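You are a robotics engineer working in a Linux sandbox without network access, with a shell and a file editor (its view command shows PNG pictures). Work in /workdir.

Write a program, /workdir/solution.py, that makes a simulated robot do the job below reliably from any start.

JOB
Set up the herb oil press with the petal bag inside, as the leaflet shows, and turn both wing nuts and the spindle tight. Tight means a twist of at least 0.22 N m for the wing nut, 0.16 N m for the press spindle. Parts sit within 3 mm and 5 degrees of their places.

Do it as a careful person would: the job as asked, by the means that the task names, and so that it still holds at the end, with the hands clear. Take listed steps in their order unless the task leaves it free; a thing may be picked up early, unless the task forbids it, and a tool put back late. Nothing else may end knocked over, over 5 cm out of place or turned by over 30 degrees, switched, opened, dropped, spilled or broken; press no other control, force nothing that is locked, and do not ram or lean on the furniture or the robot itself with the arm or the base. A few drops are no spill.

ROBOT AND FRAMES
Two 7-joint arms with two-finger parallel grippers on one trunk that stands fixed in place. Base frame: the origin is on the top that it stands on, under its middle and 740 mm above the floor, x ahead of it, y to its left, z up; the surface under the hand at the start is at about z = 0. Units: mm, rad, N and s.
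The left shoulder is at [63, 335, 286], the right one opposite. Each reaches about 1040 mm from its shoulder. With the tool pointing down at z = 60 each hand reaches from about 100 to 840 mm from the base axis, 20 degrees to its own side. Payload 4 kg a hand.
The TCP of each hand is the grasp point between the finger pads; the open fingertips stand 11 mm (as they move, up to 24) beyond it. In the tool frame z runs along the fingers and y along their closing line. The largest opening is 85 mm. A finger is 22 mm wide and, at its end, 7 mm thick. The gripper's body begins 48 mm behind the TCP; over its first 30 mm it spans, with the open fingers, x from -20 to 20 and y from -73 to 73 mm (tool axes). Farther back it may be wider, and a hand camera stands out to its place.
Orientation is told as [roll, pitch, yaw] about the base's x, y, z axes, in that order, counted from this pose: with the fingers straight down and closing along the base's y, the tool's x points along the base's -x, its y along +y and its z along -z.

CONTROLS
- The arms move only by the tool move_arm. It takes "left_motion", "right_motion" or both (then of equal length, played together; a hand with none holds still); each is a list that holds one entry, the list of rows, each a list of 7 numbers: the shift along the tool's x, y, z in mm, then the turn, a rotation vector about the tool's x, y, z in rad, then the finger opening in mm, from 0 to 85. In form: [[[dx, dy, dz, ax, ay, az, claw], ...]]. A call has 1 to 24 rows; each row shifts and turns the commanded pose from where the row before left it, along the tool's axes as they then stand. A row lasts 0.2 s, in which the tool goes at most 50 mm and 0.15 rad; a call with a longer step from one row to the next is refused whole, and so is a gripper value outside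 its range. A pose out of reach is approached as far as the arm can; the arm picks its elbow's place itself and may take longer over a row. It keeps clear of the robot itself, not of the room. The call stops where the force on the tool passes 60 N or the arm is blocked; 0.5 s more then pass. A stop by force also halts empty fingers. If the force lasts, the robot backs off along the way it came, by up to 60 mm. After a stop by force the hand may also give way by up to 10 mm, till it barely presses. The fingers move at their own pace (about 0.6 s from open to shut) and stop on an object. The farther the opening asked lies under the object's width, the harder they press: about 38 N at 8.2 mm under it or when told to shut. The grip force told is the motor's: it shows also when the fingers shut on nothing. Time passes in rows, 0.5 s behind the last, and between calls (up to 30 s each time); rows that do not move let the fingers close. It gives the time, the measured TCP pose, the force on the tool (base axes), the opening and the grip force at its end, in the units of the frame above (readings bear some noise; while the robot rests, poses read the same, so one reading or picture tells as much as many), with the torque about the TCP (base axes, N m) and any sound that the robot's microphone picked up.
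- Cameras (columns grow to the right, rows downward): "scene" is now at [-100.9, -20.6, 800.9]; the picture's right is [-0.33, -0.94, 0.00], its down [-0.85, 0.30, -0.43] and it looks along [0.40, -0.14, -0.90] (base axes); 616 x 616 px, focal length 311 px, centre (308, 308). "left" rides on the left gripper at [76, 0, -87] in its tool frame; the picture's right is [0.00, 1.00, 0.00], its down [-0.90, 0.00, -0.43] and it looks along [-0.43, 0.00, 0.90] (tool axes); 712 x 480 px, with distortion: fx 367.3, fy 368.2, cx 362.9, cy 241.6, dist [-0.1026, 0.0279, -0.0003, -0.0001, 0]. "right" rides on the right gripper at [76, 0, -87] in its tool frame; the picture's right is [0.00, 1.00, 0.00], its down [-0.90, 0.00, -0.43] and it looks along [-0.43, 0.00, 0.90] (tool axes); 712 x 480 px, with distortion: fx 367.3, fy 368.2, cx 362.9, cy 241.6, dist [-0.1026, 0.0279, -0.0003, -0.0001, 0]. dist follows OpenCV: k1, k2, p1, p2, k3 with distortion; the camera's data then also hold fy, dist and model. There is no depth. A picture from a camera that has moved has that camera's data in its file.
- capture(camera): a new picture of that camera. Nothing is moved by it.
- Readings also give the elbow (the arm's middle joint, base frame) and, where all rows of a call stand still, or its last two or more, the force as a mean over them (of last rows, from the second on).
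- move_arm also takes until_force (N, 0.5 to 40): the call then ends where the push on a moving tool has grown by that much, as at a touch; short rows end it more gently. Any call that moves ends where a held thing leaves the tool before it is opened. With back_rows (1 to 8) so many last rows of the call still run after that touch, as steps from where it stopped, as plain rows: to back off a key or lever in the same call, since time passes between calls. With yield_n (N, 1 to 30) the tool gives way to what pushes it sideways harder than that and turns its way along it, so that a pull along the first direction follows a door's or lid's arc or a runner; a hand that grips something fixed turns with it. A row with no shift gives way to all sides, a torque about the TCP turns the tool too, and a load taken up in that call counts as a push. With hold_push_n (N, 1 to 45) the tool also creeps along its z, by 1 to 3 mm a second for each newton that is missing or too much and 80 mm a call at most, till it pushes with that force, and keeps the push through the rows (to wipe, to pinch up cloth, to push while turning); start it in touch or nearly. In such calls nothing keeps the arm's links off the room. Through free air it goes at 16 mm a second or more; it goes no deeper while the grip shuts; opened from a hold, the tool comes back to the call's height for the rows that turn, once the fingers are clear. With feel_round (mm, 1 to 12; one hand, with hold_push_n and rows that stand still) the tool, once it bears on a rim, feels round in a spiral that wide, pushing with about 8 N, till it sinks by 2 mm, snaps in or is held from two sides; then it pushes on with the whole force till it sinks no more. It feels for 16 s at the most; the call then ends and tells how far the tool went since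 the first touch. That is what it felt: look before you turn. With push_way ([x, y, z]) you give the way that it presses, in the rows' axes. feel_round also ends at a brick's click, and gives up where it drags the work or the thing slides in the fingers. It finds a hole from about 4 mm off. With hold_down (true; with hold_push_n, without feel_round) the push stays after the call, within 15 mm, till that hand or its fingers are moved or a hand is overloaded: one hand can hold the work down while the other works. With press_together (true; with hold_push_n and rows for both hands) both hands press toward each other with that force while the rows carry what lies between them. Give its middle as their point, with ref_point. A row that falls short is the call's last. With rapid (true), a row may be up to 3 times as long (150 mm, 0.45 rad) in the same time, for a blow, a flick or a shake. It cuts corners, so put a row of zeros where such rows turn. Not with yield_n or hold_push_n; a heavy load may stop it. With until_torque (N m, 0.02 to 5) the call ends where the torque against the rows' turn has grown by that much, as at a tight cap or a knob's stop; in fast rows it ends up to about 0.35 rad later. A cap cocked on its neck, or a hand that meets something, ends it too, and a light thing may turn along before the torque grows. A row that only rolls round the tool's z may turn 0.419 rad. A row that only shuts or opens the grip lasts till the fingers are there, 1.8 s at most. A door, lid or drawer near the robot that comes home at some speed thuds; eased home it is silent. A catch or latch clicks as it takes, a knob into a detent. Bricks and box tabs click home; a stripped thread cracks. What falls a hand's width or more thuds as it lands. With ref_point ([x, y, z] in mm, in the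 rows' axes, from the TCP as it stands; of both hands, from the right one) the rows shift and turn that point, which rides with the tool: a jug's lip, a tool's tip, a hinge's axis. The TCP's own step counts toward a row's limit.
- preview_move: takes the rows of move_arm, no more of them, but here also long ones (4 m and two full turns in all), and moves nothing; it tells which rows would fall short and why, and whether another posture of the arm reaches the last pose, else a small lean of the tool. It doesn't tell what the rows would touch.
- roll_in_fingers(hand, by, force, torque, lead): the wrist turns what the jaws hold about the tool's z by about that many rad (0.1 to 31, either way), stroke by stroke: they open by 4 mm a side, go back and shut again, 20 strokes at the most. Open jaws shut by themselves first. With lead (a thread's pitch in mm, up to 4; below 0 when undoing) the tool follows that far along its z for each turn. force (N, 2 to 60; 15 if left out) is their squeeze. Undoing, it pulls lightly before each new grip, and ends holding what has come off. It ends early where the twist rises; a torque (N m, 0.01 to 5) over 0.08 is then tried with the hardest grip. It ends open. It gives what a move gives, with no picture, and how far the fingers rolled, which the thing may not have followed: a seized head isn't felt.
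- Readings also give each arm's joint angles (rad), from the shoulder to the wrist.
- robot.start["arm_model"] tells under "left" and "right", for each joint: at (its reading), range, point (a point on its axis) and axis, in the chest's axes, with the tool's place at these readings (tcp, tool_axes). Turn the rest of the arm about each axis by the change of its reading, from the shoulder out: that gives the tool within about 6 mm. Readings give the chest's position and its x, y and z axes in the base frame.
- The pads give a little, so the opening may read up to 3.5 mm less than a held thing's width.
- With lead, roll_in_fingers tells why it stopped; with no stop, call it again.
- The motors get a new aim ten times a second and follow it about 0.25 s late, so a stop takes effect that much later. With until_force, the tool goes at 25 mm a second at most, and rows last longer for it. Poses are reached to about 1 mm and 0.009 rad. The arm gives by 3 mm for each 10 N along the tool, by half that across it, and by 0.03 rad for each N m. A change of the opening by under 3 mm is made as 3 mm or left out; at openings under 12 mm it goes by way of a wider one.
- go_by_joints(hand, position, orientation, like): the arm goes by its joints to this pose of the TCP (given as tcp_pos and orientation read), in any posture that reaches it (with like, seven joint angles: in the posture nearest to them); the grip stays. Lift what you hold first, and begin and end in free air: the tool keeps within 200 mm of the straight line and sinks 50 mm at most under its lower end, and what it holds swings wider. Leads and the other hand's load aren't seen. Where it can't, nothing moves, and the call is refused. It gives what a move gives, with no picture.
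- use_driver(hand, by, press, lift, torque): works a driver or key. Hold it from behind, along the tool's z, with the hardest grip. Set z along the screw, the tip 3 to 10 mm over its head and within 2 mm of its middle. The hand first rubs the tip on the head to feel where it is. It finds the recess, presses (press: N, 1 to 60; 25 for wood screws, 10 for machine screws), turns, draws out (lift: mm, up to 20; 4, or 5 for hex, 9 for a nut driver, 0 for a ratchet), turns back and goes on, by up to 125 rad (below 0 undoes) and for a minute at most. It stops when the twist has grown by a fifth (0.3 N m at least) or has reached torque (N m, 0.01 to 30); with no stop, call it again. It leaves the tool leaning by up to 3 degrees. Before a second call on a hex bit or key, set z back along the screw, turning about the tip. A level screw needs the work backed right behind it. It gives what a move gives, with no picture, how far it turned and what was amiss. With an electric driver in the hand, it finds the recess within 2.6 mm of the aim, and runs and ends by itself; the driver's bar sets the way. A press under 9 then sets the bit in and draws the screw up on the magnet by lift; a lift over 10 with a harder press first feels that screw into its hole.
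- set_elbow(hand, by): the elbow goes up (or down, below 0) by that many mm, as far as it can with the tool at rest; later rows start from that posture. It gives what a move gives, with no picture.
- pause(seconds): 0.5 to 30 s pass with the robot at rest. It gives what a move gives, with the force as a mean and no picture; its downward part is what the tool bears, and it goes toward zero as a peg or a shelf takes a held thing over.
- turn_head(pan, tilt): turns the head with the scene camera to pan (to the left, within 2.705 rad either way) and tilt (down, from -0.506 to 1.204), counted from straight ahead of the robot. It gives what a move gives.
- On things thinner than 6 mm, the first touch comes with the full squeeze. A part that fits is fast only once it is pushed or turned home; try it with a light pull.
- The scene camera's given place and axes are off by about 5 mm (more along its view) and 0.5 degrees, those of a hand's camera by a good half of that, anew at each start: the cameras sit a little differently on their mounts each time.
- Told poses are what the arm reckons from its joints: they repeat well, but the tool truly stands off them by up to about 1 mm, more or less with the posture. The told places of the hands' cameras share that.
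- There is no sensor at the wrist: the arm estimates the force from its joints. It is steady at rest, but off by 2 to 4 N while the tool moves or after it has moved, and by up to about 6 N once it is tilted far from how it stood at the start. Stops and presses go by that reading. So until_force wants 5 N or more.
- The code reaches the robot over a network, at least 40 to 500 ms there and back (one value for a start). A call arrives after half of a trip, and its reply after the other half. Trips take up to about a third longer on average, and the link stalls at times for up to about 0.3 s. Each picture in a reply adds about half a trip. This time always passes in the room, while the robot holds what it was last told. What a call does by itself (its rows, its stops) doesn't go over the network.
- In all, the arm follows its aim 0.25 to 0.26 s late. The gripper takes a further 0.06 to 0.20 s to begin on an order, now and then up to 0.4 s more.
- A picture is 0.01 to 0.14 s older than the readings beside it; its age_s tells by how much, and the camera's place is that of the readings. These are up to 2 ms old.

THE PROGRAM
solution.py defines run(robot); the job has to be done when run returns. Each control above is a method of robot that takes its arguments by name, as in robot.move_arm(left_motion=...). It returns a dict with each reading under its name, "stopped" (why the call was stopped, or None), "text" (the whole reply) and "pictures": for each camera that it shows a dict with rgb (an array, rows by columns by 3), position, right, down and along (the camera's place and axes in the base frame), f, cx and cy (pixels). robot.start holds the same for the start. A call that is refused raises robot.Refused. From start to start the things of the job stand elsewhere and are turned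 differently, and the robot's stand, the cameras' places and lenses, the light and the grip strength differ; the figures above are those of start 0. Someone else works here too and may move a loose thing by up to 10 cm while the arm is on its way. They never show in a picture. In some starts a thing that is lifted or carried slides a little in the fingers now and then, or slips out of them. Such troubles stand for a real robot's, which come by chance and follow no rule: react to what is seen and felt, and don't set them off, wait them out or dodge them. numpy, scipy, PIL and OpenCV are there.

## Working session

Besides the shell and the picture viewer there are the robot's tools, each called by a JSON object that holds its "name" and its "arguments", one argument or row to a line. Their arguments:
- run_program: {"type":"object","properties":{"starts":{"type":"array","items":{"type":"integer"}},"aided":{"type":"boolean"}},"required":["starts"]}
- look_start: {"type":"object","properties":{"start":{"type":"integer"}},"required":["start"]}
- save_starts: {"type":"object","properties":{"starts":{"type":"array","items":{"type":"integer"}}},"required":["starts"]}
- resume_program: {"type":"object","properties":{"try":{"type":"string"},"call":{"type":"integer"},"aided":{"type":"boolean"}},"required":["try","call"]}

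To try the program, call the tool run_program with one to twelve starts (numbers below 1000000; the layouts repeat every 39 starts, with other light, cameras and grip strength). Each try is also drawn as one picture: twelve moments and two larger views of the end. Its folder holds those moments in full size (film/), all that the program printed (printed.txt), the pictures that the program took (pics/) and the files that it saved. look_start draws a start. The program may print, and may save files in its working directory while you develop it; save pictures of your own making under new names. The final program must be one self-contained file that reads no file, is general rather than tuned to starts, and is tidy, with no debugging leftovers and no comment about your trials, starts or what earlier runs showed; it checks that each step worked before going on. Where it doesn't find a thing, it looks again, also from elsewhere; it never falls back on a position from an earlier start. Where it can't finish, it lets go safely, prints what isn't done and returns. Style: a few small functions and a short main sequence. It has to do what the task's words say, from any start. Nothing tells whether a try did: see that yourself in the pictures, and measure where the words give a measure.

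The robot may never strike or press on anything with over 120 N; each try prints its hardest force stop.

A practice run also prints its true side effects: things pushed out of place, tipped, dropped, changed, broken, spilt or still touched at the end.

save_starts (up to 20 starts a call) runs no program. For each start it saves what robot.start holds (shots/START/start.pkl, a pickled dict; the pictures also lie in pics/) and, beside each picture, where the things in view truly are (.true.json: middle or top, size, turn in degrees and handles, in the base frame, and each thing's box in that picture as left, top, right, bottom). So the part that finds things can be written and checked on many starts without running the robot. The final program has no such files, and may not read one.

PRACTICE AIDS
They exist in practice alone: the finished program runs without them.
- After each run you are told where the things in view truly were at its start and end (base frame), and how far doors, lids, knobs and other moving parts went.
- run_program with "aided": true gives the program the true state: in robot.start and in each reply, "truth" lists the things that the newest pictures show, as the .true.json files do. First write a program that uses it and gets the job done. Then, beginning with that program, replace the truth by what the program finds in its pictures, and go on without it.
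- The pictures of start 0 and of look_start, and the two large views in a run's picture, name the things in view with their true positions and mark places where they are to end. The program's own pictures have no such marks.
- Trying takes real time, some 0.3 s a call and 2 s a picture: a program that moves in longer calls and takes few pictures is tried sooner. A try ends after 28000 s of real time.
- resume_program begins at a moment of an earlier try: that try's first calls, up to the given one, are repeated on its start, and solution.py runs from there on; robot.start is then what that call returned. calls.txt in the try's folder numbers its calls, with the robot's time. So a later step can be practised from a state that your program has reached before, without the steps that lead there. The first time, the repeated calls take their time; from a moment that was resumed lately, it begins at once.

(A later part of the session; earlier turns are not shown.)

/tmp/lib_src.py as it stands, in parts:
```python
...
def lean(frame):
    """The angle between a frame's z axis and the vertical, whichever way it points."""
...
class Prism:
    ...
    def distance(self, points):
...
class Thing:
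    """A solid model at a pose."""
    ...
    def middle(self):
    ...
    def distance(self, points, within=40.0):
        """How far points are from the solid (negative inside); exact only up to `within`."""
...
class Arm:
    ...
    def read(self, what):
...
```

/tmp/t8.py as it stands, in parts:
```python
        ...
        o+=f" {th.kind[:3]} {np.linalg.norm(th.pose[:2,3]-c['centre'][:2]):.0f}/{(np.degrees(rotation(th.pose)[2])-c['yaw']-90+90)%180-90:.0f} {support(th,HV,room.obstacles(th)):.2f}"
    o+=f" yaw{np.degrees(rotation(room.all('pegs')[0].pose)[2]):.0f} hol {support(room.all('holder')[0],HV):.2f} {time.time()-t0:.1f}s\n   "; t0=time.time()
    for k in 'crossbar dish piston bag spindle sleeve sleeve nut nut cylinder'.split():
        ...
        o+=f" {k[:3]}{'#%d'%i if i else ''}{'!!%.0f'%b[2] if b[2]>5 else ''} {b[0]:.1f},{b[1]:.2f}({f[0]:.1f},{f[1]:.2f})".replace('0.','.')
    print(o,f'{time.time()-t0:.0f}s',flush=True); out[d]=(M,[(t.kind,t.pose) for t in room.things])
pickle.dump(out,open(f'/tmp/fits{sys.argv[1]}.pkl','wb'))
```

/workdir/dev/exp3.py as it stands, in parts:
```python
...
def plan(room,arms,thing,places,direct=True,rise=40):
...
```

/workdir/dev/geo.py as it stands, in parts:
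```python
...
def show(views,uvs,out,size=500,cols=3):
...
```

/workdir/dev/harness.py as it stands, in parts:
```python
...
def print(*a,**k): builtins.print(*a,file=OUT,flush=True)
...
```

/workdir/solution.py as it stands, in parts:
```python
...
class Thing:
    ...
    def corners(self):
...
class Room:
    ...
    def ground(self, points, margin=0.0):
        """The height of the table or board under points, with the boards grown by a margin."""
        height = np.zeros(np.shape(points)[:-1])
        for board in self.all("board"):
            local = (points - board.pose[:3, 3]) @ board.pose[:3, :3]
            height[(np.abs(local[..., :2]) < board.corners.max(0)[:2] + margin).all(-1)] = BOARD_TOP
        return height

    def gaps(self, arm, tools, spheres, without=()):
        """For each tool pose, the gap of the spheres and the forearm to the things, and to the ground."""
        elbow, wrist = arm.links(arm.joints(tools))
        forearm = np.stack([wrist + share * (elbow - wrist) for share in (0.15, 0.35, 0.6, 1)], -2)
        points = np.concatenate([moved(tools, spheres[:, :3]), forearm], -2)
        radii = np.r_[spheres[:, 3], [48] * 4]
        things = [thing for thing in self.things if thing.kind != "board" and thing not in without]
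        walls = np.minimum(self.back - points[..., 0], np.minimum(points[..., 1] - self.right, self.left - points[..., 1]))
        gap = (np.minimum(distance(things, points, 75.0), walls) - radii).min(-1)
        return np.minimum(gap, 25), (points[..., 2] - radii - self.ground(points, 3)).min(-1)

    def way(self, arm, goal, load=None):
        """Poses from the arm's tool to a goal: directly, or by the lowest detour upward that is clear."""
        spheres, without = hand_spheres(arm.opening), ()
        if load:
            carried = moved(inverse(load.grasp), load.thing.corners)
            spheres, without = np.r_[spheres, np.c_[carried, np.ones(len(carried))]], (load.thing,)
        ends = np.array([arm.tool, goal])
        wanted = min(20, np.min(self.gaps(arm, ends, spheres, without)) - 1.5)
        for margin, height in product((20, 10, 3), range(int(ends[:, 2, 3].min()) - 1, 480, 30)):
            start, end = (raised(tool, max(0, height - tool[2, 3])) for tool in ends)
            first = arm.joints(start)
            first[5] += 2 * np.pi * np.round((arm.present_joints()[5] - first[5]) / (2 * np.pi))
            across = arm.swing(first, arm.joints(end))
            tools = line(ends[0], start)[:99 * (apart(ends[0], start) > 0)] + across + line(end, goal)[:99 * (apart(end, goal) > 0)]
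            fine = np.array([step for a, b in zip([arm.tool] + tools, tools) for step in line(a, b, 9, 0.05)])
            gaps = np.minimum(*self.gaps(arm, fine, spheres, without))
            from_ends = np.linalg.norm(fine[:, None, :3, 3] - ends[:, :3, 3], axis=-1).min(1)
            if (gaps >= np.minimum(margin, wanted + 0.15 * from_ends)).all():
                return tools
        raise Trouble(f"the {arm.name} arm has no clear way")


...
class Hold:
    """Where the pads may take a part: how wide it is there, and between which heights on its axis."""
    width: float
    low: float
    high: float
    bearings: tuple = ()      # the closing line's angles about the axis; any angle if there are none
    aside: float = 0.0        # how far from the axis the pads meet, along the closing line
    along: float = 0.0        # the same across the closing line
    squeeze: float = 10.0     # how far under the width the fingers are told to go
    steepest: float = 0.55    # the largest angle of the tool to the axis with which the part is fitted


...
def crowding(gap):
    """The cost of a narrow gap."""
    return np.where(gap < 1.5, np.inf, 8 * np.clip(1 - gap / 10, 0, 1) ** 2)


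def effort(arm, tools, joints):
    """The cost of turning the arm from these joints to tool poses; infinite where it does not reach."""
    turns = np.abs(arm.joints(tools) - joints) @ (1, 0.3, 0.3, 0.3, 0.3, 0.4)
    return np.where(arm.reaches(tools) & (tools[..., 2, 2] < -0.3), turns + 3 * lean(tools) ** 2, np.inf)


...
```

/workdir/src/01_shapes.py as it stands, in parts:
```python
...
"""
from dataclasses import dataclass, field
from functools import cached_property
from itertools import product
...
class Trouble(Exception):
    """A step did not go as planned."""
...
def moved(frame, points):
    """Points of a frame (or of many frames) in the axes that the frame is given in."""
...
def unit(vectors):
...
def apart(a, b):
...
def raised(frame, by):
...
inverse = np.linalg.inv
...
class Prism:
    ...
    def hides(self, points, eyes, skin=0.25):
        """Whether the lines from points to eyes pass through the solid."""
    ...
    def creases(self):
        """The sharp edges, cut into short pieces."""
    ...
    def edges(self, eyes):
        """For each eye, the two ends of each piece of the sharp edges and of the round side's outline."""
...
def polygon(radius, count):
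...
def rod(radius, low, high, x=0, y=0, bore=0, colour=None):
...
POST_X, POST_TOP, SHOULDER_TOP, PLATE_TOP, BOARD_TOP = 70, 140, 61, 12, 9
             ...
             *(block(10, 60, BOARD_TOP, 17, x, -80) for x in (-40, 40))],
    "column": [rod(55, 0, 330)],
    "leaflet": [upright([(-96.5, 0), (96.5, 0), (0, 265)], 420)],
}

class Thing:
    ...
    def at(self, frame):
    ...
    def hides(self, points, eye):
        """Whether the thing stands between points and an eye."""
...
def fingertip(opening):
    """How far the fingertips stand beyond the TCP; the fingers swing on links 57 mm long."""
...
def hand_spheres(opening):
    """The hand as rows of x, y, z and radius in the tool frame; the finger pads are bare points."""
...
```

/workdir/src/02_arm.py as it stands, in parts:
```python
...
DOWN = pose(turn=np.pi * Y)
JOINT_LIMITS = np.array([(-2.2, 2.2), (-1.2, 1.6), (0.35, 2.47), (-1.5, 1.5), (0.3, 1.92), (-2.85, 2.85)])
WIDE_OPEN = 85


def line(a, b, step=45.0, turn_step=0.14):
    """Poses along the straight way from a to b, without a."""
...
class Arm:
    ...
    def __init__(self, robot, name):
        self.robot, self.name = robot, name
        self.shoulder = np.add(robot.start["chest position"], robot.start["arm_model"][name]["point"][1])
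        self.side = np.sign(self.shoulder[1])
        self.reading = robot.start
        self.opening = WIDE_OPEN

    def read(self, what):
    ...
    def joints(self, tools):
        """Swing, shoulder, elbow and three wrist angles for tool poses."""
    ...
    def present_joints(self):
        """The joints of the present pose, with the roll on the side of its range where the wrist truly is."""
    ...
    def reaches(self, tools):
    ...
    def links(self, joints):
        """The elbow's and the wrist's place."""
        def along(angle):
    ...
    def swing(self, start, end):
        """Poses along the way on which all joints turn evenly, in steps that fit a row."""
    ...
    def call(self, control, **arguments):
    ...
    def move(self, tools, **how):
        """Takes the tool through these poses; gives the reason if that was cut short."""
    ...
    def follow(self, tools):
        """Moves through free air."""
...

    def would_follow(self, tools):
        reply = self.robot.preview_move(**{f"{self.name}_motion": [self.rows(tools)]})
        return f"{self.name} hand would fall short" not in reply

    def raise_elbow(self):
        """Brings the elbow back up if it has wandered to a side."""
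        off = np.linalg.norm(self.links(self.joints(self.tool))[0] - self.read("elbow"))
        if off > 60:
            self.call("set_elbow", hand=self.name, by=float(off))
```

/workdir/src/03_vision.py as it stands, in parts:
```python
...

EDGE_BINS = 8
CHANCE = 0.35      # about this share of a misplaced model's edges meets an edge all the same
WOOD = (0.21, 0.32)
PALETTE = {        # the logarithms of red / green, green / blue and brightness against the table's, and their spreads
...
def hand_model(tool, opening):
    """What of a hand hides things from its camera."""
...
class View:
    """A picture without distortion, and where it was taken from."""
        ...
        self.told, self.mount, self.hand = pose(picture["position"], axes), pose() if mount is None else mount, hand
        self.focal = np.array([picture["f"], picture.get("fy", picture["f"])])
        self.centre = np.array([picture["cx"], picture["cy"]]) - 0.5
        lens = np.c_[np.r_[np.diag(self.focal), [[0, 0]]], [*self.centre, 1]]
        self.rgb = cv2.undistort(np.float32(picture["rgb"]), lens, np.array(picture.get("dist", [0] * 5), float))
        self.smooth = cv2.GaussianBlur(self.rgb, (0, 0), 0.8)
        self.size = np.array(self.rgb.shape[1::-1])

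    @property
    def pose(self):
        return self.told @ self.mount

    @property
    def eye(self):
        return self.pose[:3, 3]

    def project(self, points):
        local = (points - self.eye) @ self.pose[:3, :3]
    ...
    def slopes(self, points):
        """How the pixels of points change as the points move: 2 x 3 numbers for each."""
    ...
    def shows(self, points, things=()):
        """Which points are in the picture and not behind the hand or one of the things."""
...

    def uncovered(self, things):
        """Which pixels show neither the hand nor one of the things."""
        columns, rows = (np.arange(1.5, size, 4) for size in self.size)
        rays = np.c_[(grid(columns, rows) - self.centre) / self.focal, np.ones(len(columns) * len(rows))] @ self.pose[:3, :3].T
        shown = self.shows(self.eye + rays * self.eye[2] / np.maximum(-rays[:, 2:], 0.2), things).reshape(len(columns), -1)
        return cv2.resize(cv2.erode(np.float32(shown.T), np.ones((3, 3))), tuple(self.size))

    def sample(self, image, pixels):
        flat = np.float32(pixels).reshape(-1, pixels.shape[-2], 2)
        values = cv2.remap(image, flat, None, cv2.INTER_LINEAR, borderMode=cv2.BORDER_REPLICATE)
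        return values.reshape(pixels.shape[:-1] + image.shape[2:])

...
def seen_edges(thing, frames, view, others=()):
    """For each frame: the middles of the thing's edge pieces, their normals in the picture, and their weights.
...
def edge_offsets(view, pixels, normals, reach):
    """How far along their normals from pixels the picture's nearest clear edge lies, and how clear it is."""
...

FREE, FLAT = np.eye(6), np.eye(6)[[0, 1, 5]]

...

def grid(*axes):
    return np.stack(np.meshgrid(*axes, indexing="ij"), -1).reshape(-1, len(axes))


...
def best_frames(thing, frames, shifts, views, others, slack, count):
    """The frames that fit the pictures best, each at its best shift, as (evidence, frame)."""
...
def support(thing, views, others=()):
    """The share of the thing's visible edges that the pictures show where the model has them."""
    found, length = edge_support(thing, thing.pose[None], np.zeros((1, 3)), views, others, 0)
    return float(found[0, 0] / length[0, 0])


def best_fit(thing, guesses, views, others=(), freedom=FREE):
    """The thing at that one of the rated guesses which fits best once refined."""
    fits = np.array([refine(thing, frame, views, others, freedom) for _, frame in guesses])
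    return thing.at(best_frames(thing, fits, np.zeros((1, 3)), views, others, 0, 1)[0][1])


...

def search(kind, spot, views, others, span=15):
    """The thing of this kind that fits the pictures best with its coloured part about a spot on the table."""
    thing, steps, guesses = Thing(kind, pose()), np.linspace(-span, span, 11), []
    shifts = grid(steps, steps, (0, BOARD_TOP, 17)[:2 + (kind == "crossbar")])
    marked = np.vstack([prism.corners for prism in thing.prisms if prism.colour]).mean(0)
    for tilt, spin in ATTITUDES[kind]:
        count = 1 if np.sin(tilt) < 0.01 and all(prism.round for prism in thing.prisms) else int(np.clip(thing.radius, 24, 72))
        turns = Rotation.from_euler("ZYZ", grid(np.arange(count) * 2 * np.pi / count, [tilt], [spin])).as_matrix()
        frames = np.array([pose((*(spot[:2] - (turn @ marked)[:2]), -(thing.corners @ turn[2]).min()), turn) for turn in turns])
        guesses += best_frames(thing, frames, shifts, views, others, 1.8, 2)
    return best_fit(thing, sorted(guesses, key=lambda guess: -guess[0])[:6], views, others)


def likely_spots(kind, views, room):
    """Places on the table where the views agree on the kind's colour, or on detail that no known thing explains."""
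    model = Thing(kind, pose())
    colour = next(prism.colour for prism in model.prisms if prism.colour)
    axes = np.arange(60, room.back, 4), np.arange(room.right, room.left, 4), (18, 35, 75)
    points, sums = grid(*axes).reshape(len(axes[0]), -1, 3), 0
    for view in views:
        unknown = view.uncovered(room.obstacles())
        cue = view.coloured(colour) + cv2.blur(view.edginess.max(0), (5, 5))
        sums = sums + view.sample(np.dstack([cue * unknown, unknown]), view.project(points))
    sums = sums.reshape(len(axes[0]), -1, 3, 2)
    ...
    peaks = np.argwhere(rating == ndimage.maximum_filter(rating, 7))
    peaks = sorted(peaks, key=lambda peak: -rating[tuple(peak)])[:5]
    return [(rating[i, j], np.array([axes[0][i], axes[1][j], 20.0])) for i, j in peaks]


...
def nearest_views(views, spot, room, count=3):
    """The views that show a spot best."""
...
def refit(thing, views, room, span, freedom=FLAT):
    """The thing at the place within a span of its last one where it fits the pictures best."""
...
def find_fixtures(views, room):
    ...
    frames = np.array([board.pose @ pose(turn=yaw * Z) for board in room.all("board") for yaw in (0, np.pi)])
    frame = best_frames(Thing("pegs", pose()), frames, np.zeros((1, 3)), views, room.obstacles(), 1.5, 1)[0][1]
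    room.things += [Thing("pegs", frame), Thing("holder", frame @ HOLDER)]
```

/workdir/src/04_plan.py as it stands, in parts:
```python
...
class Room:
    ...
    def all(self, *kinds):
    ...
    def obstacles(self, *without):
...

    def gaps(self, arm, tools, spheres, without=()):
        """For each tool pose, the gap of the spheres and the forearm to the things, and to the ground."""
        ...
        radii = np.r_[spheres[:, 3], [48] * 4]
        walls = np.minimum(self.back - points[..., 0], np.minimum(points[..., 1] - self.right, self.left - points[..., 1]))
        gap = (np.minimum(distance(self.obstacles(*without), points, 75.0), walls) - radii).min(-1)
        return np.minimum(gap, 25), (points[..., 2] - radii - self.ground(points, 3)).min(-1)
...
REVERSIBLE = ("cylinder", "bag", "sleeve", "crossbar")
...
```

View /workdir/v/a.png

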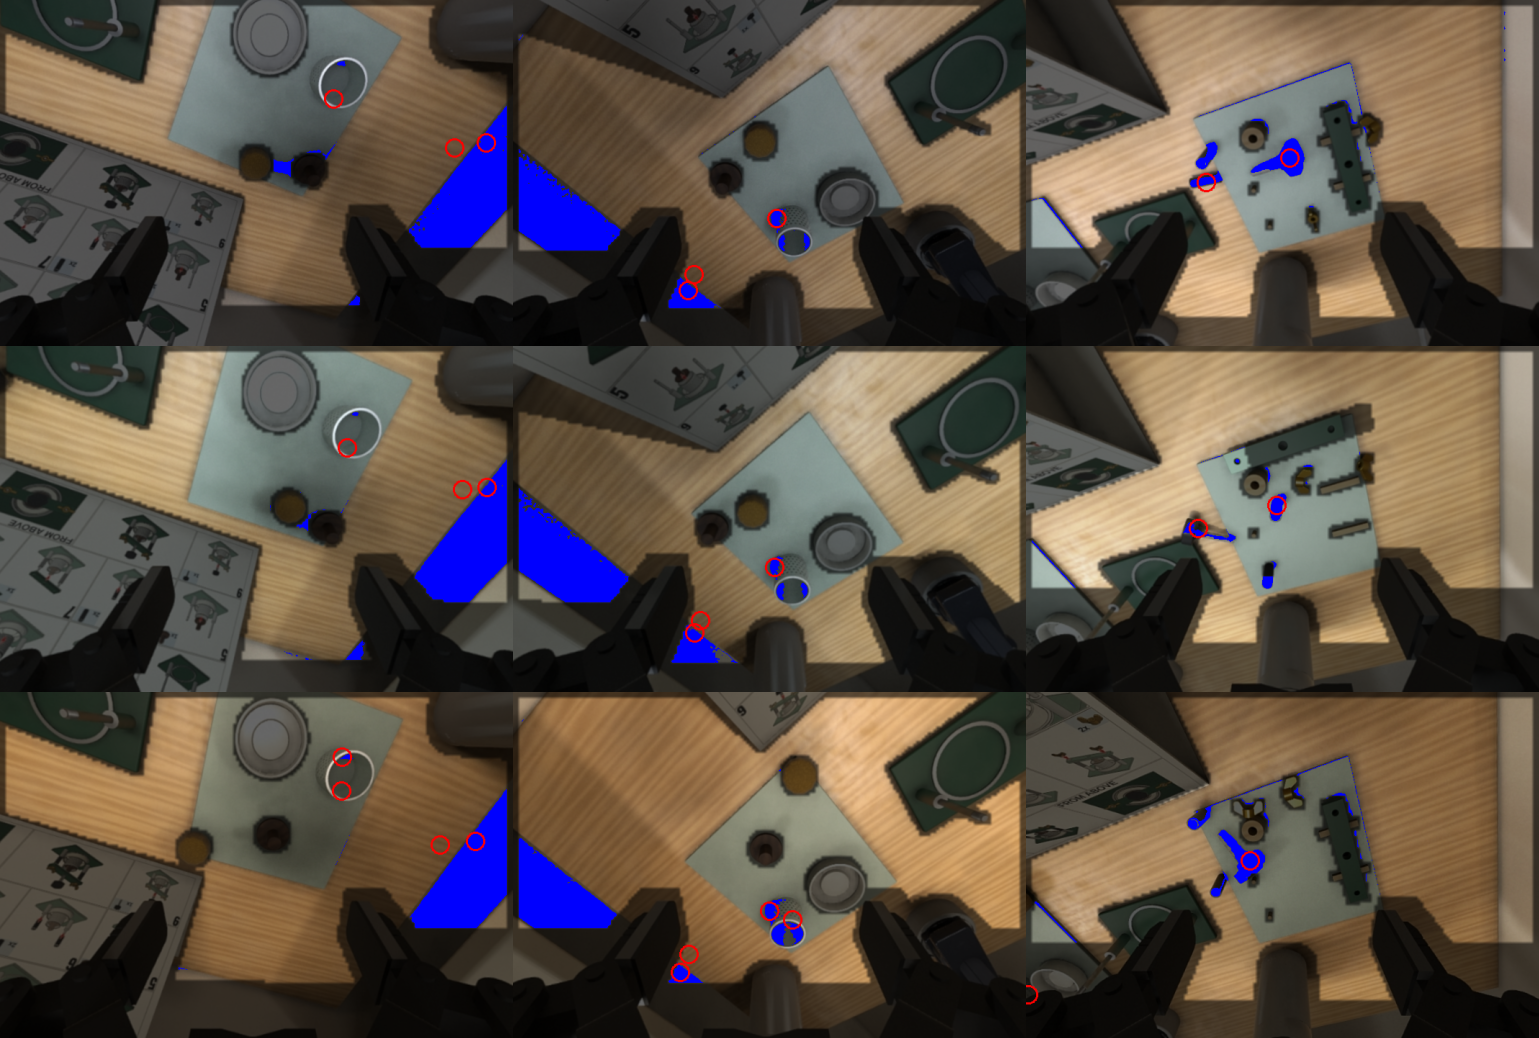

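```bash
cd /workdir && python3 - <<'E'
s=open('src/03_vision.py').read()
a=s.index('    def uncovered'); b=s.index('    def sample(self')
s=s[:a]+'''    def uncovered(self, room):
        """Which pixels look onto the table past the hand and the known things."""
        columns, rows = (np.arange(1.5, size, 4) for size in self.size)
        rays = np.c_[(grid(columns, rows) - self.centre) / self.focal, np.ones(len(columns) * len(rows))] @ self.pose[:3, :3].T
        points = self.eye + rays * self.eye[2] / np.maximum(-rays[:, 2:], 0.2)
        shown = (self.shows(points, room.obstacles()) & (room.to_walls(points) > 5)).reshape(len(columns), -1)
        return cv2.resize(cv2.erode(np.float32(shown.T), np.ones((3, 3))), tuple(self.size))

'''+s[b:]
s=s.replace("view.uncovered(room.obstacles())","view.uncovered(room)")
s=s.replace('''def search(kind, spot, views, others, span=15):''','''def search(kind, spot, views, others):''')
s=s.replace('''    thing, steps, guesses = Thing(kind, pose()), np.linspace(-span, span, 11), []
''','''    thing, guesses = Thing(kind, pose()), []
    steps = 3 * (np.arange(-8, 9) if kind == "cylinder" else np.arange(-5, 6))
''')
s=s.replace('''    return best_fit(thing, sorted(guesses, key=lambda guess: -guess[0])[:6], views, others)
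''','''    guesses = sorted(guesses, key=lambda guess: -guess[0])[:10]
    for _ in range(int(thing.radius / 22)):
        guesses = best_frames(thing, np.array([frame for _, frame in guesses]), grid(steps, steps, [0]), views, others, 1.8, 10)
    return best_fit(thing, guesses[:6], views, others)
''')
s=s.replace("key=lambda peak: -rating[tuple(peak)])[:5]","key=lambda peak: -rating[tuple(peak)])[:7]")
s+='''

PARTS = {"crossbar": 1, "dish": 1, "piston": 1, "bag": 1, "nut": 2, "cylinder": 1, "spindle": 1, "sleeve": 2}
FAIR = {"bag": 0.4, "spindle": 0.52, "sleeve": 0.66}      # the least support of a true fit, where it isn't 0.58


def convincing(thing, views, room, share=1.0):
    return support(thing, views, room.obstacles(thing)) > share * FAIR.get(thing.kind, 0.58)


def identify(room, views):
    """Adds to the room those of the missing parts that the pictures show."""
    for kind, count in PARTS.items():
        for _ in range(count - len(room.all(kind))):
            fits = []
            for rating, spot in likely_spots(kind, views, room):
                near = nearest_views(views, spot, room)
                thing = near and search(kind, spot, near, room.obstacles())
                if thing and convincing(thing, near, room) and distance(room.obstacles(), thing.middle[None])[0] > 0:
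                    fits.append((support(thing, near, room.obstacles()) + 0.3 * rating, thing))
                    if convincing(thing, near, room, 1.22):
                        break
            room.things += [thing for _, thing in sorted(fits, key=lambda fit: fit[0])[-1:]]
'''
open('src/03_vision.py','w').write(s)
s=open('src/04_plan.py').read()
s=s.replace('''    def gaps(self''','''    def to_walls(self, points):
        return np.minimum(self.back - points[..., 0], np.minimum(points[..., 1] - self.right, self.left - points[..., 1]))

    def gaps(self''')
s=s.replace('''        walls = np.minimum(self.back - points[..., 0], np.minimum(points[..., 1] - self.right, self.left - points[..., 1]))
''','').replace("points, 75.0), walls)","points, 75.0), self.to_walls(points))")
open('src/04_plan.py','w').write(s)
s=open('/tmp/t8.py').read()
a=s.index("    o+=f\" yaw"); b=s.index("    print(o,f'{time")
s=s[:a]+'''    o=d[-7:]; n=len(room.things); t0=time.time(); identify(room,HV)
    for th in room.things[n:]:
        c=min([t for t in tr if t['kind']==th.kind],key=lambda t:np.linalg.norm(th.middle-t['centre'])); e=np.linalg.norm(th.middle-c['centre']); tl=np.degrees(np.arccos(th.pose[2,2]))-c['tilt']
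        if th.kind in REVERSIBLE: tl=np.degrees(lean(th.pose))-min(c['tilt'],180-c['tilt'])
        o+=f" {th.kind[:3]}{support(th,nearest_views(HV,th.middle,room),room.obstacles(th)):.2f}".replace('0.','.')+(f'!{e:.0f}/{tl:.0f}' if e>4 or abs(tl)>8 else '')
    o+=f' n={len(room.things)-n}'
'''+s[b:]
open('/tmp/t8.py','w').write(s)
E
export OMP_NUM_THREADS=1; python3 /tmp/t8.py 0 > /tmp/o0 2>&1 & OMP_NUM_THREADS=1 python3 /tmp/t8.py 1 > /tmp/o1 2>&1; wait; cat /tmp/o0 /tmp/o1
```

```text
_start1 cro.85 dis.81 pis.83 bag.55!3/-10 nut.82 nut.78 cyl.73 spi.68 sle.91 sle.91 n=10 7s
_start4 cro.75 dis.85 pis.80 bag.71 nut.81 nut.76 cyl.75 spi.70 sle.88 sle.88 n=10 8s
start12 cro.74 dis.77 pis.73 bag.70 nut.76 nut.70 cyl.65 spi.63 sle.91 sle.88 n=10 18s
start16 cro.80!4/12 dis.82 pis.72 bag.54 nut.80 nut.80 cyl.73 spi.66!4/9 sle.90 sle.91 n=10 8s
start19 cro.75 dis.81!5/1 pis.75 bag.65 nut.75 nut.76 cyl.69 spi.66!4/-0 sle.87 sle.82 n=10 11s
start21 cro.74 dis.82 pis.74 bag.69 nut.71!3/11 nut.76 cyl.73!5/1 spi.65 sle.86 sle.85 n=10 8s
_start5 cro.84 dis.77 pis.71 bag.71!1/10 nut.73 nut.80 cyl.73 spi.68 sle.87 sle.90 n=10 8s
_start9 cro.73 dis.81 pis.76 bag.62 nut.76 nut.80 cyl.71 spi.65 sle.87 sle.88 n=10 8s
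start27 cro.77 dis.76 pis.82 bag.47 nut.78 nut.78 cyl.75 spi.68 sle.89 sle.76 n=10 11s
_start0 cro.77 dis.71 pis.82 bag.67 nut.81 nut.76 cyl.74 spi.65 sle.87 sle.90 n=10 10s
start14 cro.75 dis.83 pis.79 bag.60 nut.80 nut.79 cyl.74 spi.63 sle.89 sle.88 n=10 13s
start18 cro.78 dis.79 pis.78 bag.63 nut.74 nut.78 cyl.69 spi.69 sle.85 sle.88 n=10 10s
_start2 cro.78 dis.82!4/3 pis.78 bag.51 nut.80 nut.78 cyl.74 spi.71 sle.84 sle.82 n=10 8s
_start3 cro.71 dis.80!4/3 pis.77 bag.72 nut.68!2/9 nut.69 cyl.71 spi.62 sle.82 sle.83 n=10 23s
_start6 cro.78 dis.81!4/1 pis.77 bag.72!3/15 nut.71 nut.80 cyl.74 spi.66 sle.87 sle.89 n=10 8s
```

```bash
cd /workdir && python3 - <<'E'
s=open('src/03_vision.py').read()
a=s.index('FREE, FLAT ='); b=s.index('def grid(')
s=s[:a]+'''FREE, UPRIGHT, FLAT = np.eye(6), np.eye(6)[[0, 1, 2, 5]], np.eye(6)[[0, 1, 5]]


def refine(thing, frame, views, others=(), freedom=FREE):
    """Moves a frame till the model's edges lie on the pictures'; `freedom` has the twists about its middle that are allowed."""
    for slack in (4.5, 3.3, 2.5, 1.8, 1.3, 1, 0.8):
        middle, found = moved(frame, [thing.centre])[0], []
        for view in views:
            points, normals, lengths = (values[0] for values in seen_edges(thing, frame[None], view, others))
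            points, normals, lengths = points[lengths > 0], normals[lengths > 0], lengths[lengths > 0]
            if len(points):
                reach = np.clip(slack * np.linalg.norm(view.slopes(middle), 2), 1.5, 10)
                pulls = (normals[:, None] @ view.slopes(points))[:, 0]
                offsets, sure = edge_offsets(view, view.project(points), normals, reach)
                found.append((np.c_[pulls, np.cross(points - middle, pulls) / 20] @ freedom.T, offsets,
                              sure * lengths, np.full(len(points), reach)))
        if not found:
            break
        (rows, offsets, weights, reaches), step = map(np.concatenate, zip(*found)), np.zeros(len(freedom))
        for strictness in (1, 2, 3):
            weighted = rows.T * (weights / (1 + (strictness * (offsets - rows @ step) / reaches) ** 2) ** 2)
            step = np.linalg.solve(weighted @ rows + 0.3 * np.eye(len(freedom)), weighted @ offsets)
        twist = step @ freedom
        frame = pose(middle + twist[:3], twist[3:] / 20) @ pose(-middle) @ frame
    return frame


'''+s[b:]
s=s.replace("np.zeros((1, 3)), views, others, 0)\n    return float","IN_PLACE, views, others, 0.7)\n    return float")
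s=s.replace("best_frames(thing, fits, np.zeros((1, 3)), views, others, 0, 1)","best_frames(thing, fits, IN_PLACE, views, others, 0.7, 1)")
s=s.replace("frames, np.zeros((1, 3)), views","frames, IN_PLACE, views")
s=s.replace("EDGE_BINS = 8\n","EDGE_BINS = 8\nIN_PLACE = np.zeros((1, 3))\n")
s+='''

def merit(thing, views, room, without):
    return best_frames(thing, thing.pose[None], IN_PLACE, views, room.obstacles(without), 0.7, 1)[0][0]


def fit_closely(thing, views, room):
    """The pose at which a part fits close pictures best; quite upright, if it is nearly so."""
    others = room.obstacles(thing)
    marked = moved(thing.pose, np.vstack([prism.corners for prism in thing.prisms if prism.colour])).mean(0)
    fits = [refit(thing, views, room, 6, FREE), search(thing.kind, marked, views, others)]
    best = max(fits, key=lambda fit: merit(fit, views, room, thing))
    frame = turned_over(best) if thing.kind in REVERSIBLE and best.pose[2, 2] < 0 else best.pose
    if frame[2, 2] > 0.93:
        erect = pose(best.middle, np.arctan2(frame[1, 0], frame[0, 0]) * Z) @ pose(-thing.centre)
        erect = thing.at(refine(thing, erect, views, others, UPRIGHT))
        if merit(erect, views, room, thing) > 0.93 * merit(best, views, room, thing):
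            return erect.pose
    return frame
'''
open('src/03_vision.py','w').write(s)

s=open('src/02_arm.py').read()
s=s.replace('''        self.reading = robot.start
        self.opening = WIDE_OPEN
''','''        self.home = pose((320, self.side * 380, 400), np.pi * Z) @ DOWN
        self.reading, self.opening, self.mount, self.load = robot.start, WIDE_OPEN, pose(), None
''')
a=s.index('    def would_follow'); b=s.index('    def raise_elbow')
s=s[:a]+'''    def roll(self, angle, then=None, **how):
        """Rolls the tool about its z; the fingers may then be given another opening."""
        count = int(np.ceil(abs(angle) / 0.41))
        rows = [[0, 0, 0, 0, 0, angle / count, self.opening]] * count
        if then is not None:
            self.opening = then
            rows.append([0, 0, 0, 0, 0, 0, then])
        return self.call("move_arm", **{f"{self.name}_motion": [rows]}, **how)

    def look(self):
        picture = self.robot.capture(camera=self.name)["pictures"][self.name]
        return View(picture, self.mount, hand_model(self.tool, self.read("opening")))

    def unfold(self):
        """Draws the hand up and in, and brings the arm home in the posture that it is planned for."""
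        self.move(line(self.tool, raised(self.tool, 40)))
        self.move(line(self.tool, pose((380, np.clip(self.tool[1, 3], -450, 450), 390), self.tool[:3, :3])))
        swing, shoulder, elbow, *wrist = self.joints(self.home)
        like = [-self.side * swing, shoulder, 0, elbow, self.side * wrist[0], wrist[1], self.side * wrist[2]]
        self.call("go_by_joints", hand=self.name, position=self.home[:3, 3].tolist(), orientation=[0, 0, np.pi],
                  like=[float(angle) for angle in like])

'''+s[b:]
open('src/02_arm.py','w').write(s)
E
cat > src/04_plan.py <<'E'


# ---------------------------------------------------------------- the room, and ways through it

@dataclass
class Room:
    """What is known of the table: its things, the walls at its edges, and which parts are in the press."""
    things: list
    back: float
    right: float
    left: float
    arms: list = field(default_factory=list)
    fitted: list = field(default_factory=list)

    @property
    def base(self):
        return self.all("base")[0]

    def all(self, *kinds):
        return [thing for thing in self.things if thing.kind in kinds]

    def loose(self, *kinds):
        return [thing for thing in self.all(*kinds) if thing not in self.fitted]

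    def obstacles(self, *without):
        return [thing for thing in self.things if thing.kind != "board" and thing not in without]

    def relocate(self, thing, frame):
        """Gives a thing another pose; the base takes the fitted parts along."""
        for part in self.fitted if thing is self.base else ():
            part.pose = frame @ inverse(thing.pose) @ part.pose
        thing.pose = frame

    def ground(self, points, margin=0.0):
        """The height of the table or board under points, with the boards grown by a margin."""
        height = np.zeros(np.shape(points)[:-1])
        for board in self.all("board"):
            local = (points - board.pose[:3, 3]) @ board.pose[:3, :3]
            height[(np.abs(local[..., :2]) < board.corners.max(0)[:2] + margin).all(-1)] = BOARD_TOP
        return height

    def to_walls(self, points):
        return np.minimum(self.back - points[..., 0], np.minimum(points[..., 1] - self.right, self.left - points[..., 1]))

    def gaps(self, arm, tools, spheres, without=None):
        """For each tool pose, the gap of the spheres and the forearm to the things, and to the ground."""
        elbow, wrist = arm.links(arm.joints(tools))
        forearm = np.stack([wrist + share * (elbow - wrist) for share in (0.15, 0.35, 0.6, 1)], -2)
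        points = np.concatenate([moved(tools, spheres[:, :3]), forearm], -2)
        radii = np.r_[spheres[:, 3], [48] * 4]
        things = self.obstacles(without) + [Thing("idle hand", other.home) for other in self.arms if other is not arm]
        gap = (np.minimum(distance(things, points, 75.0), self.to_walls(points)) - radii).min(-1)
        return np.minimum(gap, 25), (points[..., 2] - radii - self.ground(points, 3)).min(-1)

    def way(self, arm, goal):
        """Poses from the arm's tool to a goal: directly, or by the lowest detour upward that is clear."""
        spheres, carried = hand_spheres(arm.opening), arm.load and arm.load.thing
        if carried:
            spheres = np.r_[spheres, np.pad(moved(inverse(arm.load.grasp), carried.skin()), ((0, 0), (0, 1)))]
        ends = np.array([arm.tool, goal])
        at_ends = np.min(self.gaps(arm, ends, spheres, carried), 0) - 1.5
        for margin, height in product((20, 10, 3), range(int(ends[:, 2, 3].min()) - 1, 480, 30)):
            start, end = (raised(tool, max(0, height - tool[2, 3])) for tool in ends)
            first = arm.joints(start)
            first[5] += 2 * np.pi * np.round((arm.present_joints()[5] - first[5]) / (2 * np.pi))
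            tools = arm.swing(first, arm.joints(end))
            tools = (line(ends[0], start) + [start]) * (height > ends[0, 2, 3]) + tools
            tools = tools + ([end] + line(end, goal)) * (height > goal[2, 3])
            fine = np.array([step for a, b in zip([arm.tool] + tools, tools) for step in line(a, b, 9, 0.05)])
            from_ends = np.linalg.norm(fine[:, None, :3, 3] - ends[:, :3, 3], axis=-1)
            wanted = np.minimum(margin, (at_ends + 0.15 * from_ends).min(1))
            if (np.minimum(*self.gaps(arm, fine, spheres, carried)) >= wanted).all():
                return tools
        raise Trouble(f"the {arm.name} arm has no clear way")

    def go(self, arm, goal):
        """Takes an arm to a pose, once the other one is home."""
        for other in self.arms:
            if other is not arm and apart(other.tool, other.home) > 30:
                other.follow(self.way(other, other.home))
        arm.raise_elbow()
        arm.follow(self.way(arm, goal))


def crowding(gap):
    """The cost of a narrow gap."""
    return np.where(gap < 1.5, np.inf, 8 * np.clip(1 - gap / 10, 0, 1) ** 2)


def effort(arm, tools, joints):
    """The cost of turning the arm from these joints to tool poses; infinite where it does not reach."""
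    turns = np.abs(arm.joints(tools) - joints) @ (1, 0.3, 0.3, 0.3, 0.3, 0.4)
    return np.where(arm.reaches(tools) & (tools[..., 2, 2] < -0.3), turns + 3 * lean(tools) ** 2, np.inf)


def backed(tools, by):
    return tools @ pose(-by * Z)


def viewpoint(room, arm, thing, earlier):
    """A tool pose whose camera sees a thing from near by, and from another side than the earlier views."""
    tilts = [np.zeros(3), *np.pad(polygon(0.35, 6), ((0, 0), (0, 1)))]
    tools = np.array([pose(thing.middle, tilt) @ pose(turn=yaw * Z) @ DOWN @ pose(-(CAMERA + far * SIGHT))
                      for tilt, yaw, far in product(tilts, np.arange(16) * np.pi / 8, (150, 190, 240, 300))])
    eyes = moved(tools, [CAMERA])[:, 0]
    costs = 0.6 * effort(arm, tools, arm.present_joints()) + np.abs(np.linalg.norm(eyes - thing.middle, axis=1)
                                                                    - 110 - 1.8 * thing.radius) / 50
    for view in earlier:
        costs += 8 * np.clip(1 - np.arccos(np.clip(unit(eyes - thing.middle) @ unit(view.eye - thing.middle), -1, 1)) / 0.8, 0, 1)
    order = [i for i in np.argsort(costs)[:200] if np.isfinite(costs[i])]
    gaps = np.minimum(*room.gaps(arm, tools[order], hand_spheres(WIDE_OPEN))) if order else []
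    points = moved(thing.pose, thing.skin()[::5])
    rated = [(costs[i] + 6 * np.any([other.hides(points, eyes[i]) for other in room.obstacles(thing)], 0).mean(), i)
             for i in [i for i, gap in zip(order, gaps) if gap > 20][:40]]
    if not rated:
        raise Trouble(f"the {arm.name} hand cannot get a look at the {thing.kind}")
    return tools[min(rated)[1]]


# ---------------------------------------------------------------- grasps

@dataclass
class Hold:
    """Where the pads may take a part: how wide it is there, and between which heights on its axis."""
    width: float
    low: float
    high: float
    bearings: tuple = ()      # the closing line's angles about the axis; any angle if there are none
    aside: float = 0.0        # how far from the axis the pads meet, along the closing line
    along: float = 0.0        # the same across the closing line
    squeeze: float = 10.0     # how far under the width the fingers are told to go
    steepest: float = 0.55    # the largest angle of the tool to the axis with which the part is fitted; below 0: none


ACROSS = (np.pi / 2, -np.pi / 2)
HOLDS = {
    "dish": [Hold(4.5, 9, 26, aside=42.8, steepest=0.3)],
    "cylinder": [Hold(58, 30, 64)],
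    "bag": [Hold(45, 21, 33, squeeze=5, steepest=0.3)],
    "piston": [Hold(20, 16, 46)],
    "sleeve": [Hold(18, 15, 50)],
    "crossbar": [Hold(30, 1, 14, ACROSS, along=along, steepest=0.3) for along in (0, -30, 30)],
    "nut": [Hold(18, 2, 12, ACROSS, steepest=0), Hold(42, 9, 20, (0, np.pi), steepest=-1)],
    "spindle": [Hold(41, 64, 82, tuple(np.pi / 6 + np.arange(6) * np.pi / 3), steepest=0), Hold(46, 64, 82, steepest=-1)],
}
REVERSIBLE = ("cylinder", "bag", "sleeve", "crossbar")
APPROACH = 45


@dataclass
class Load:
    """A planned or present grasp.  The thing is picked up at `origin`; `grasp` is the tool's pose in its frame."""
    arm: Arm
    thing: Thing
    hold: Hold
    origin: np.ndarray
    grasp: np.ndarray
    opening: float


def turned_over(thing):
    return thing.pose @ pose(thing.corners[:, 2].max() * Z, np.pi * X)


def grasps(frame, hold):
    """Tool poses in a part's frame, and a cost for each that grows as the pads cover less of the hold."""
    level = np.arctan2(frame[2, 0], -frame[2, 1]) if lean(frame) > 0.1 else 0.0
    bearings = hold.bearings or level + np.arange(24) * np.pi / 12
    if hold.steepest < 0 and not hold.bearings and lean(frame) > 0.6:
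        bearings = (level, level + np.pi)
    held = np.linspace(hold.low, hold.high, 20)[:, None] * Z
    tip, tools, costs = fingertip(hold.width), [], []
    for pitch, height, depth in product(np.radians(np.arange(-135, 136, 7.5)), np.linspace(hold.low, hold.high, 5),
                                        (-2, 0, 1, 2, 4, 8)):
        tool = pose(height * Z, pitch * Y) @ DOWN @ pose((depth - tip) * Z)
        local = moved(inverse(tool), held)
        length = (hold.high - hold.low) * ((np.abs(local[:, 0]) < 10) & (np.abs(local[:, 2] - tip + 17) < 16.5)).mean()
        if length >= 6:
            tools.append(pose((hold.along, hold.aside, 0)) @ tool)
            beyond = max(0, tip - local[:, 2].max() - 8 * abs(np.sin(pitch)) - 2)
            costs.append(4 * (1 - min(length, 18) / min(hold.high - hold.low, 18)) + abs(depth - 4) / 20 + beyond / 4)
    turns = np.array([pose(turn=(bearing - np.pi / 2) * Z) for bearing in bearings]).reshape(-1, 1, 4, 4)
    return (turns @ np.array(tools)).reshape(-1, 4, 4), np.tile(costs, len(turns))


def reachable_grasps(room, arm, thing, hold, frame, purpose):
    """Grasps that serve a purpose ("fit", "stand" or "shift") and stay off the ground, as (cost, load)."""
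    local, costs = grasps(frame, hold)
    tools, steep = frame @ local, np.arccos(np.clip(-local[:, 2, 2], -1, 1))
    costs = costs + effort(arm, tools, arm.present_joints()) + abs(hold.along) / 20 + 3 * (purpose != "shift") * steep ** 2
    steepest = {"fit": hold.steepest + 0.01, "stand": 1.2, "shift": np.pi}[purpose]
    usable = np.flatnonzero(np.isfinite(costs) & (steep < steepest) & arm.reaches(backed(tools, APPROACH))
                            & arm.reaches(raised(tools, APPROACH)))
    shut = hand_spheres(hold.width)
    tips = moved(tools[usable], shut[shut[:, 3] == 0, :3])
    floor = (tips[..., 2] - room.ground(tips, 3)).min(-1)
    return [(costs[i] + np.clip(1 - gap / 2, 0, 1), Load(arm, thing, hold, frame, local[i], 0))
            for i, gap in zip(usable, floor) if gap > 0]


def clearance_costs(room, loads, gap):
    """The cost of bringing the fingers, opened by a gap more than is needed, to grasps of one kind."""
    arm, thing, spheres = loads[0].arm, loads[0].thing, hand_spheres(min(WIDE_OPEN, loads[0].hold.width + gap))
    tools = np.array([load.origin @ load.grasp for load in loads])
    sweep = np.array([backed(tools, by) for by in (0, 8, 18, 30, APPROACH)])
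    clear, above = room.gaps(arm, sweep, spheres, thing)
    own = (thing.distance(moved(sweep, spheres[:, :3]), 50.0) - spheres[:, 3]).min((0, 2))
    return crowding(clear.min(0)) + crowding(2.5 * own) + np.where(above.min(0) > 0, (16 - gap) / 8, np.inf)


def pick_options(room, thing, purpose):
    """The clear grasps of a thing as (cost, load), the best first, and only a few for each way that the tool points."""
    frames = [thing.pose] + [turned_over(thing)] * (thing.kind in REVERSIBLE and lean(thing.pose) > 0.6)
    options = []
    for arm, hold, frame in product(room.arms, HOLDS[thing.kind], frames):
        waiting, clear = sorted(reachable_grasps(room, arm, thing, hold, frame, purpose), key=lambda option: option[0]), []
        for first in range(0, min(len(waiting), 1200), 100):
            batch = waiting[first:first + 100]
            if len(clear) > 60 or batch[0][0] > 5 + min([cost for cost, _ in options + clear], default=np.inf):
                break
            extras = np.array([clearance_costs(room, [load for _, load in batch], gap) for gap in (16, 8)])
            clear += [(cost + extra.min(), replace(load, opening=min(WIDE_OPEN, hold.width + (16, 8)[extra.argmin()])))
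                      for (cost, load), extra in zip(batch, extras.T) if np.isfinite(extra.min())]
        options += clear
    return sorted(options, key=lambda option: option[0])


def best_place(room, load, places, costs, rise):
    """Of poses for a held thing, the one that the arm lowers it to best from `rise` above, as (cost, pose)."""
    arm, tools = load.arm, places @ load.grasp
    costs = costs + effort(arm, tools, arm.joints(load.origin @ load.grasp))
    if load.hold.steepest == 0:
        costs = costs + 4 * np.abs(arm.joints(tools)[:, 5] - FIRST_ROLL)
    free = np.isfinite(costs) & arm.reaches(raised(tools, rise)) & arm.reaches(backed(tools, APPROACH))
    order = [i for i in np.argsort(costs) if free[i]][:30]
    if not order:
        return np.inf, None
    down = np.array([raised(tools[order], by) for by in np.linspace(0, rise, 5)])
    away = np.array([backed(tools[order], by) for by in (0, 15, APPROACH)])
    gaps = [np.min(room.gaps(arm, sweep, hand_spheres(load.hold.width + gap), load.thing), axis=(0, 1))
            for sweep, gap in ((down, 0), (away, 10))]
    total = costs[order] + crowding(np.minimum(*gaps))
    return total.min(), places[order[total.argmin()]]


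FIRST_ROLL = -0.3      # from this angle of the last joint, strokes of half a turn stay well within its range


def best_plan(room, thing, purpose, places, costs, rise):
    """The cheapest way to take a thing to one of some poses, as (cost, load, pose)."""
    best, tried = (np.inf, None, None), Counter()
    for cost, load in pick_options(room, thing, purpose):
        sort = load.arm.name, load.hold.width, round(load.grasp[2, 2], 2), round(load.grasp[2, 0], 1), round(load.grasp[2, 3] / 2)
        tried[sort] += 1
        if cost > best[0] or len(tried) > 60:
            break
        if tried[sort] <= 2:
            more, place = best_place(room, load, places, costs, rise)
            best = min(best, (cost + more, load, place), key=lambda plan: plan[0])
    return best


def spins(frame, count=24):
    return np.array([frame @ pose(turn=angle * Z) for angle in np.arange(count) * 2 * np.pi / count])


def free_places(room, thing, attitude):
    """Poses of a thing in an attitude, at any heading, on level ground with room about it; and their costs."""
    spots = grid(np.arange(150, room.back - 150, 25), np.arange(room.right + 160, room.left - 160, 25), [0])
    spots[:, 2] = room.ground(spots, thing.radius + 8)
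    space = distance(room.obstacles(thing), spots + 8 * Z, 150.0) - thing.radius
    inward = np.min([np.linalg.norm((spots - arm.shoulder)[:, :2], axis=1) for arm in room.arms], 0)
    costs = (np.linalg.norm(spots - thing.middle, axis=1) + np.linalg.norm(spots - room.base.middle, axis=1)) / 300
    costs += 4 * np.clip(1 - space / 80, 0, 1) + np.clip(300 - inward, 0, 200) / 10
    costs[(space < 25) | (spots[:, 2] != room.ground(spots, -thing.radius - 8))] = np.inf
    resting = pose(turn=attitude) @ pose(-thing.centre)
    resting = raised(resting, -moved(resting, thing.corners)[:, 2].min())
    best = np.argsort(costs)[:8]
    return np.vstack([spins(pose(spot)) @ resting for spot in spots[best]]), np.repeat(costs[best], 24)
E
python3 - <<'E'
s=open('/workdir/src/01_shapes.py').read()
s=s.replace("from dataclasses import dataclass, field\n","from collections import Counter\nfrom dataclasses import dataclass, field, replace\n")
s=s.replace('''    "column": [rod(55, 0, 330)],
''','''    "column": [rod(55, 0, 330)],
    "idle hand": [rod(110, -500, 30)],
''')
s=s.replace('''    @property
    def middle(self):''','''    def skin(self):
        """Points along the sharp edges."""
        return np.vstack([moved(prism.frame, prism.creases[::3, 0]) for prism in self.prisms])

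    @property
    def middle(self):''')
open('/workdir/src/01_shapes.py','w').write(s)
s=open('/workdir/src/02_arm.py').read()
s=s.replace("WIDE_OPEN = 85\n","WIDE_OPEN = 85\nCAMERA, SIGHT = np.array([76, 0, -87]), np.array([-0.43, 0, 0.9])\n")
open('/workdir/src/02_arm.py','w').write(s)
E
```

```text
(no output)
```

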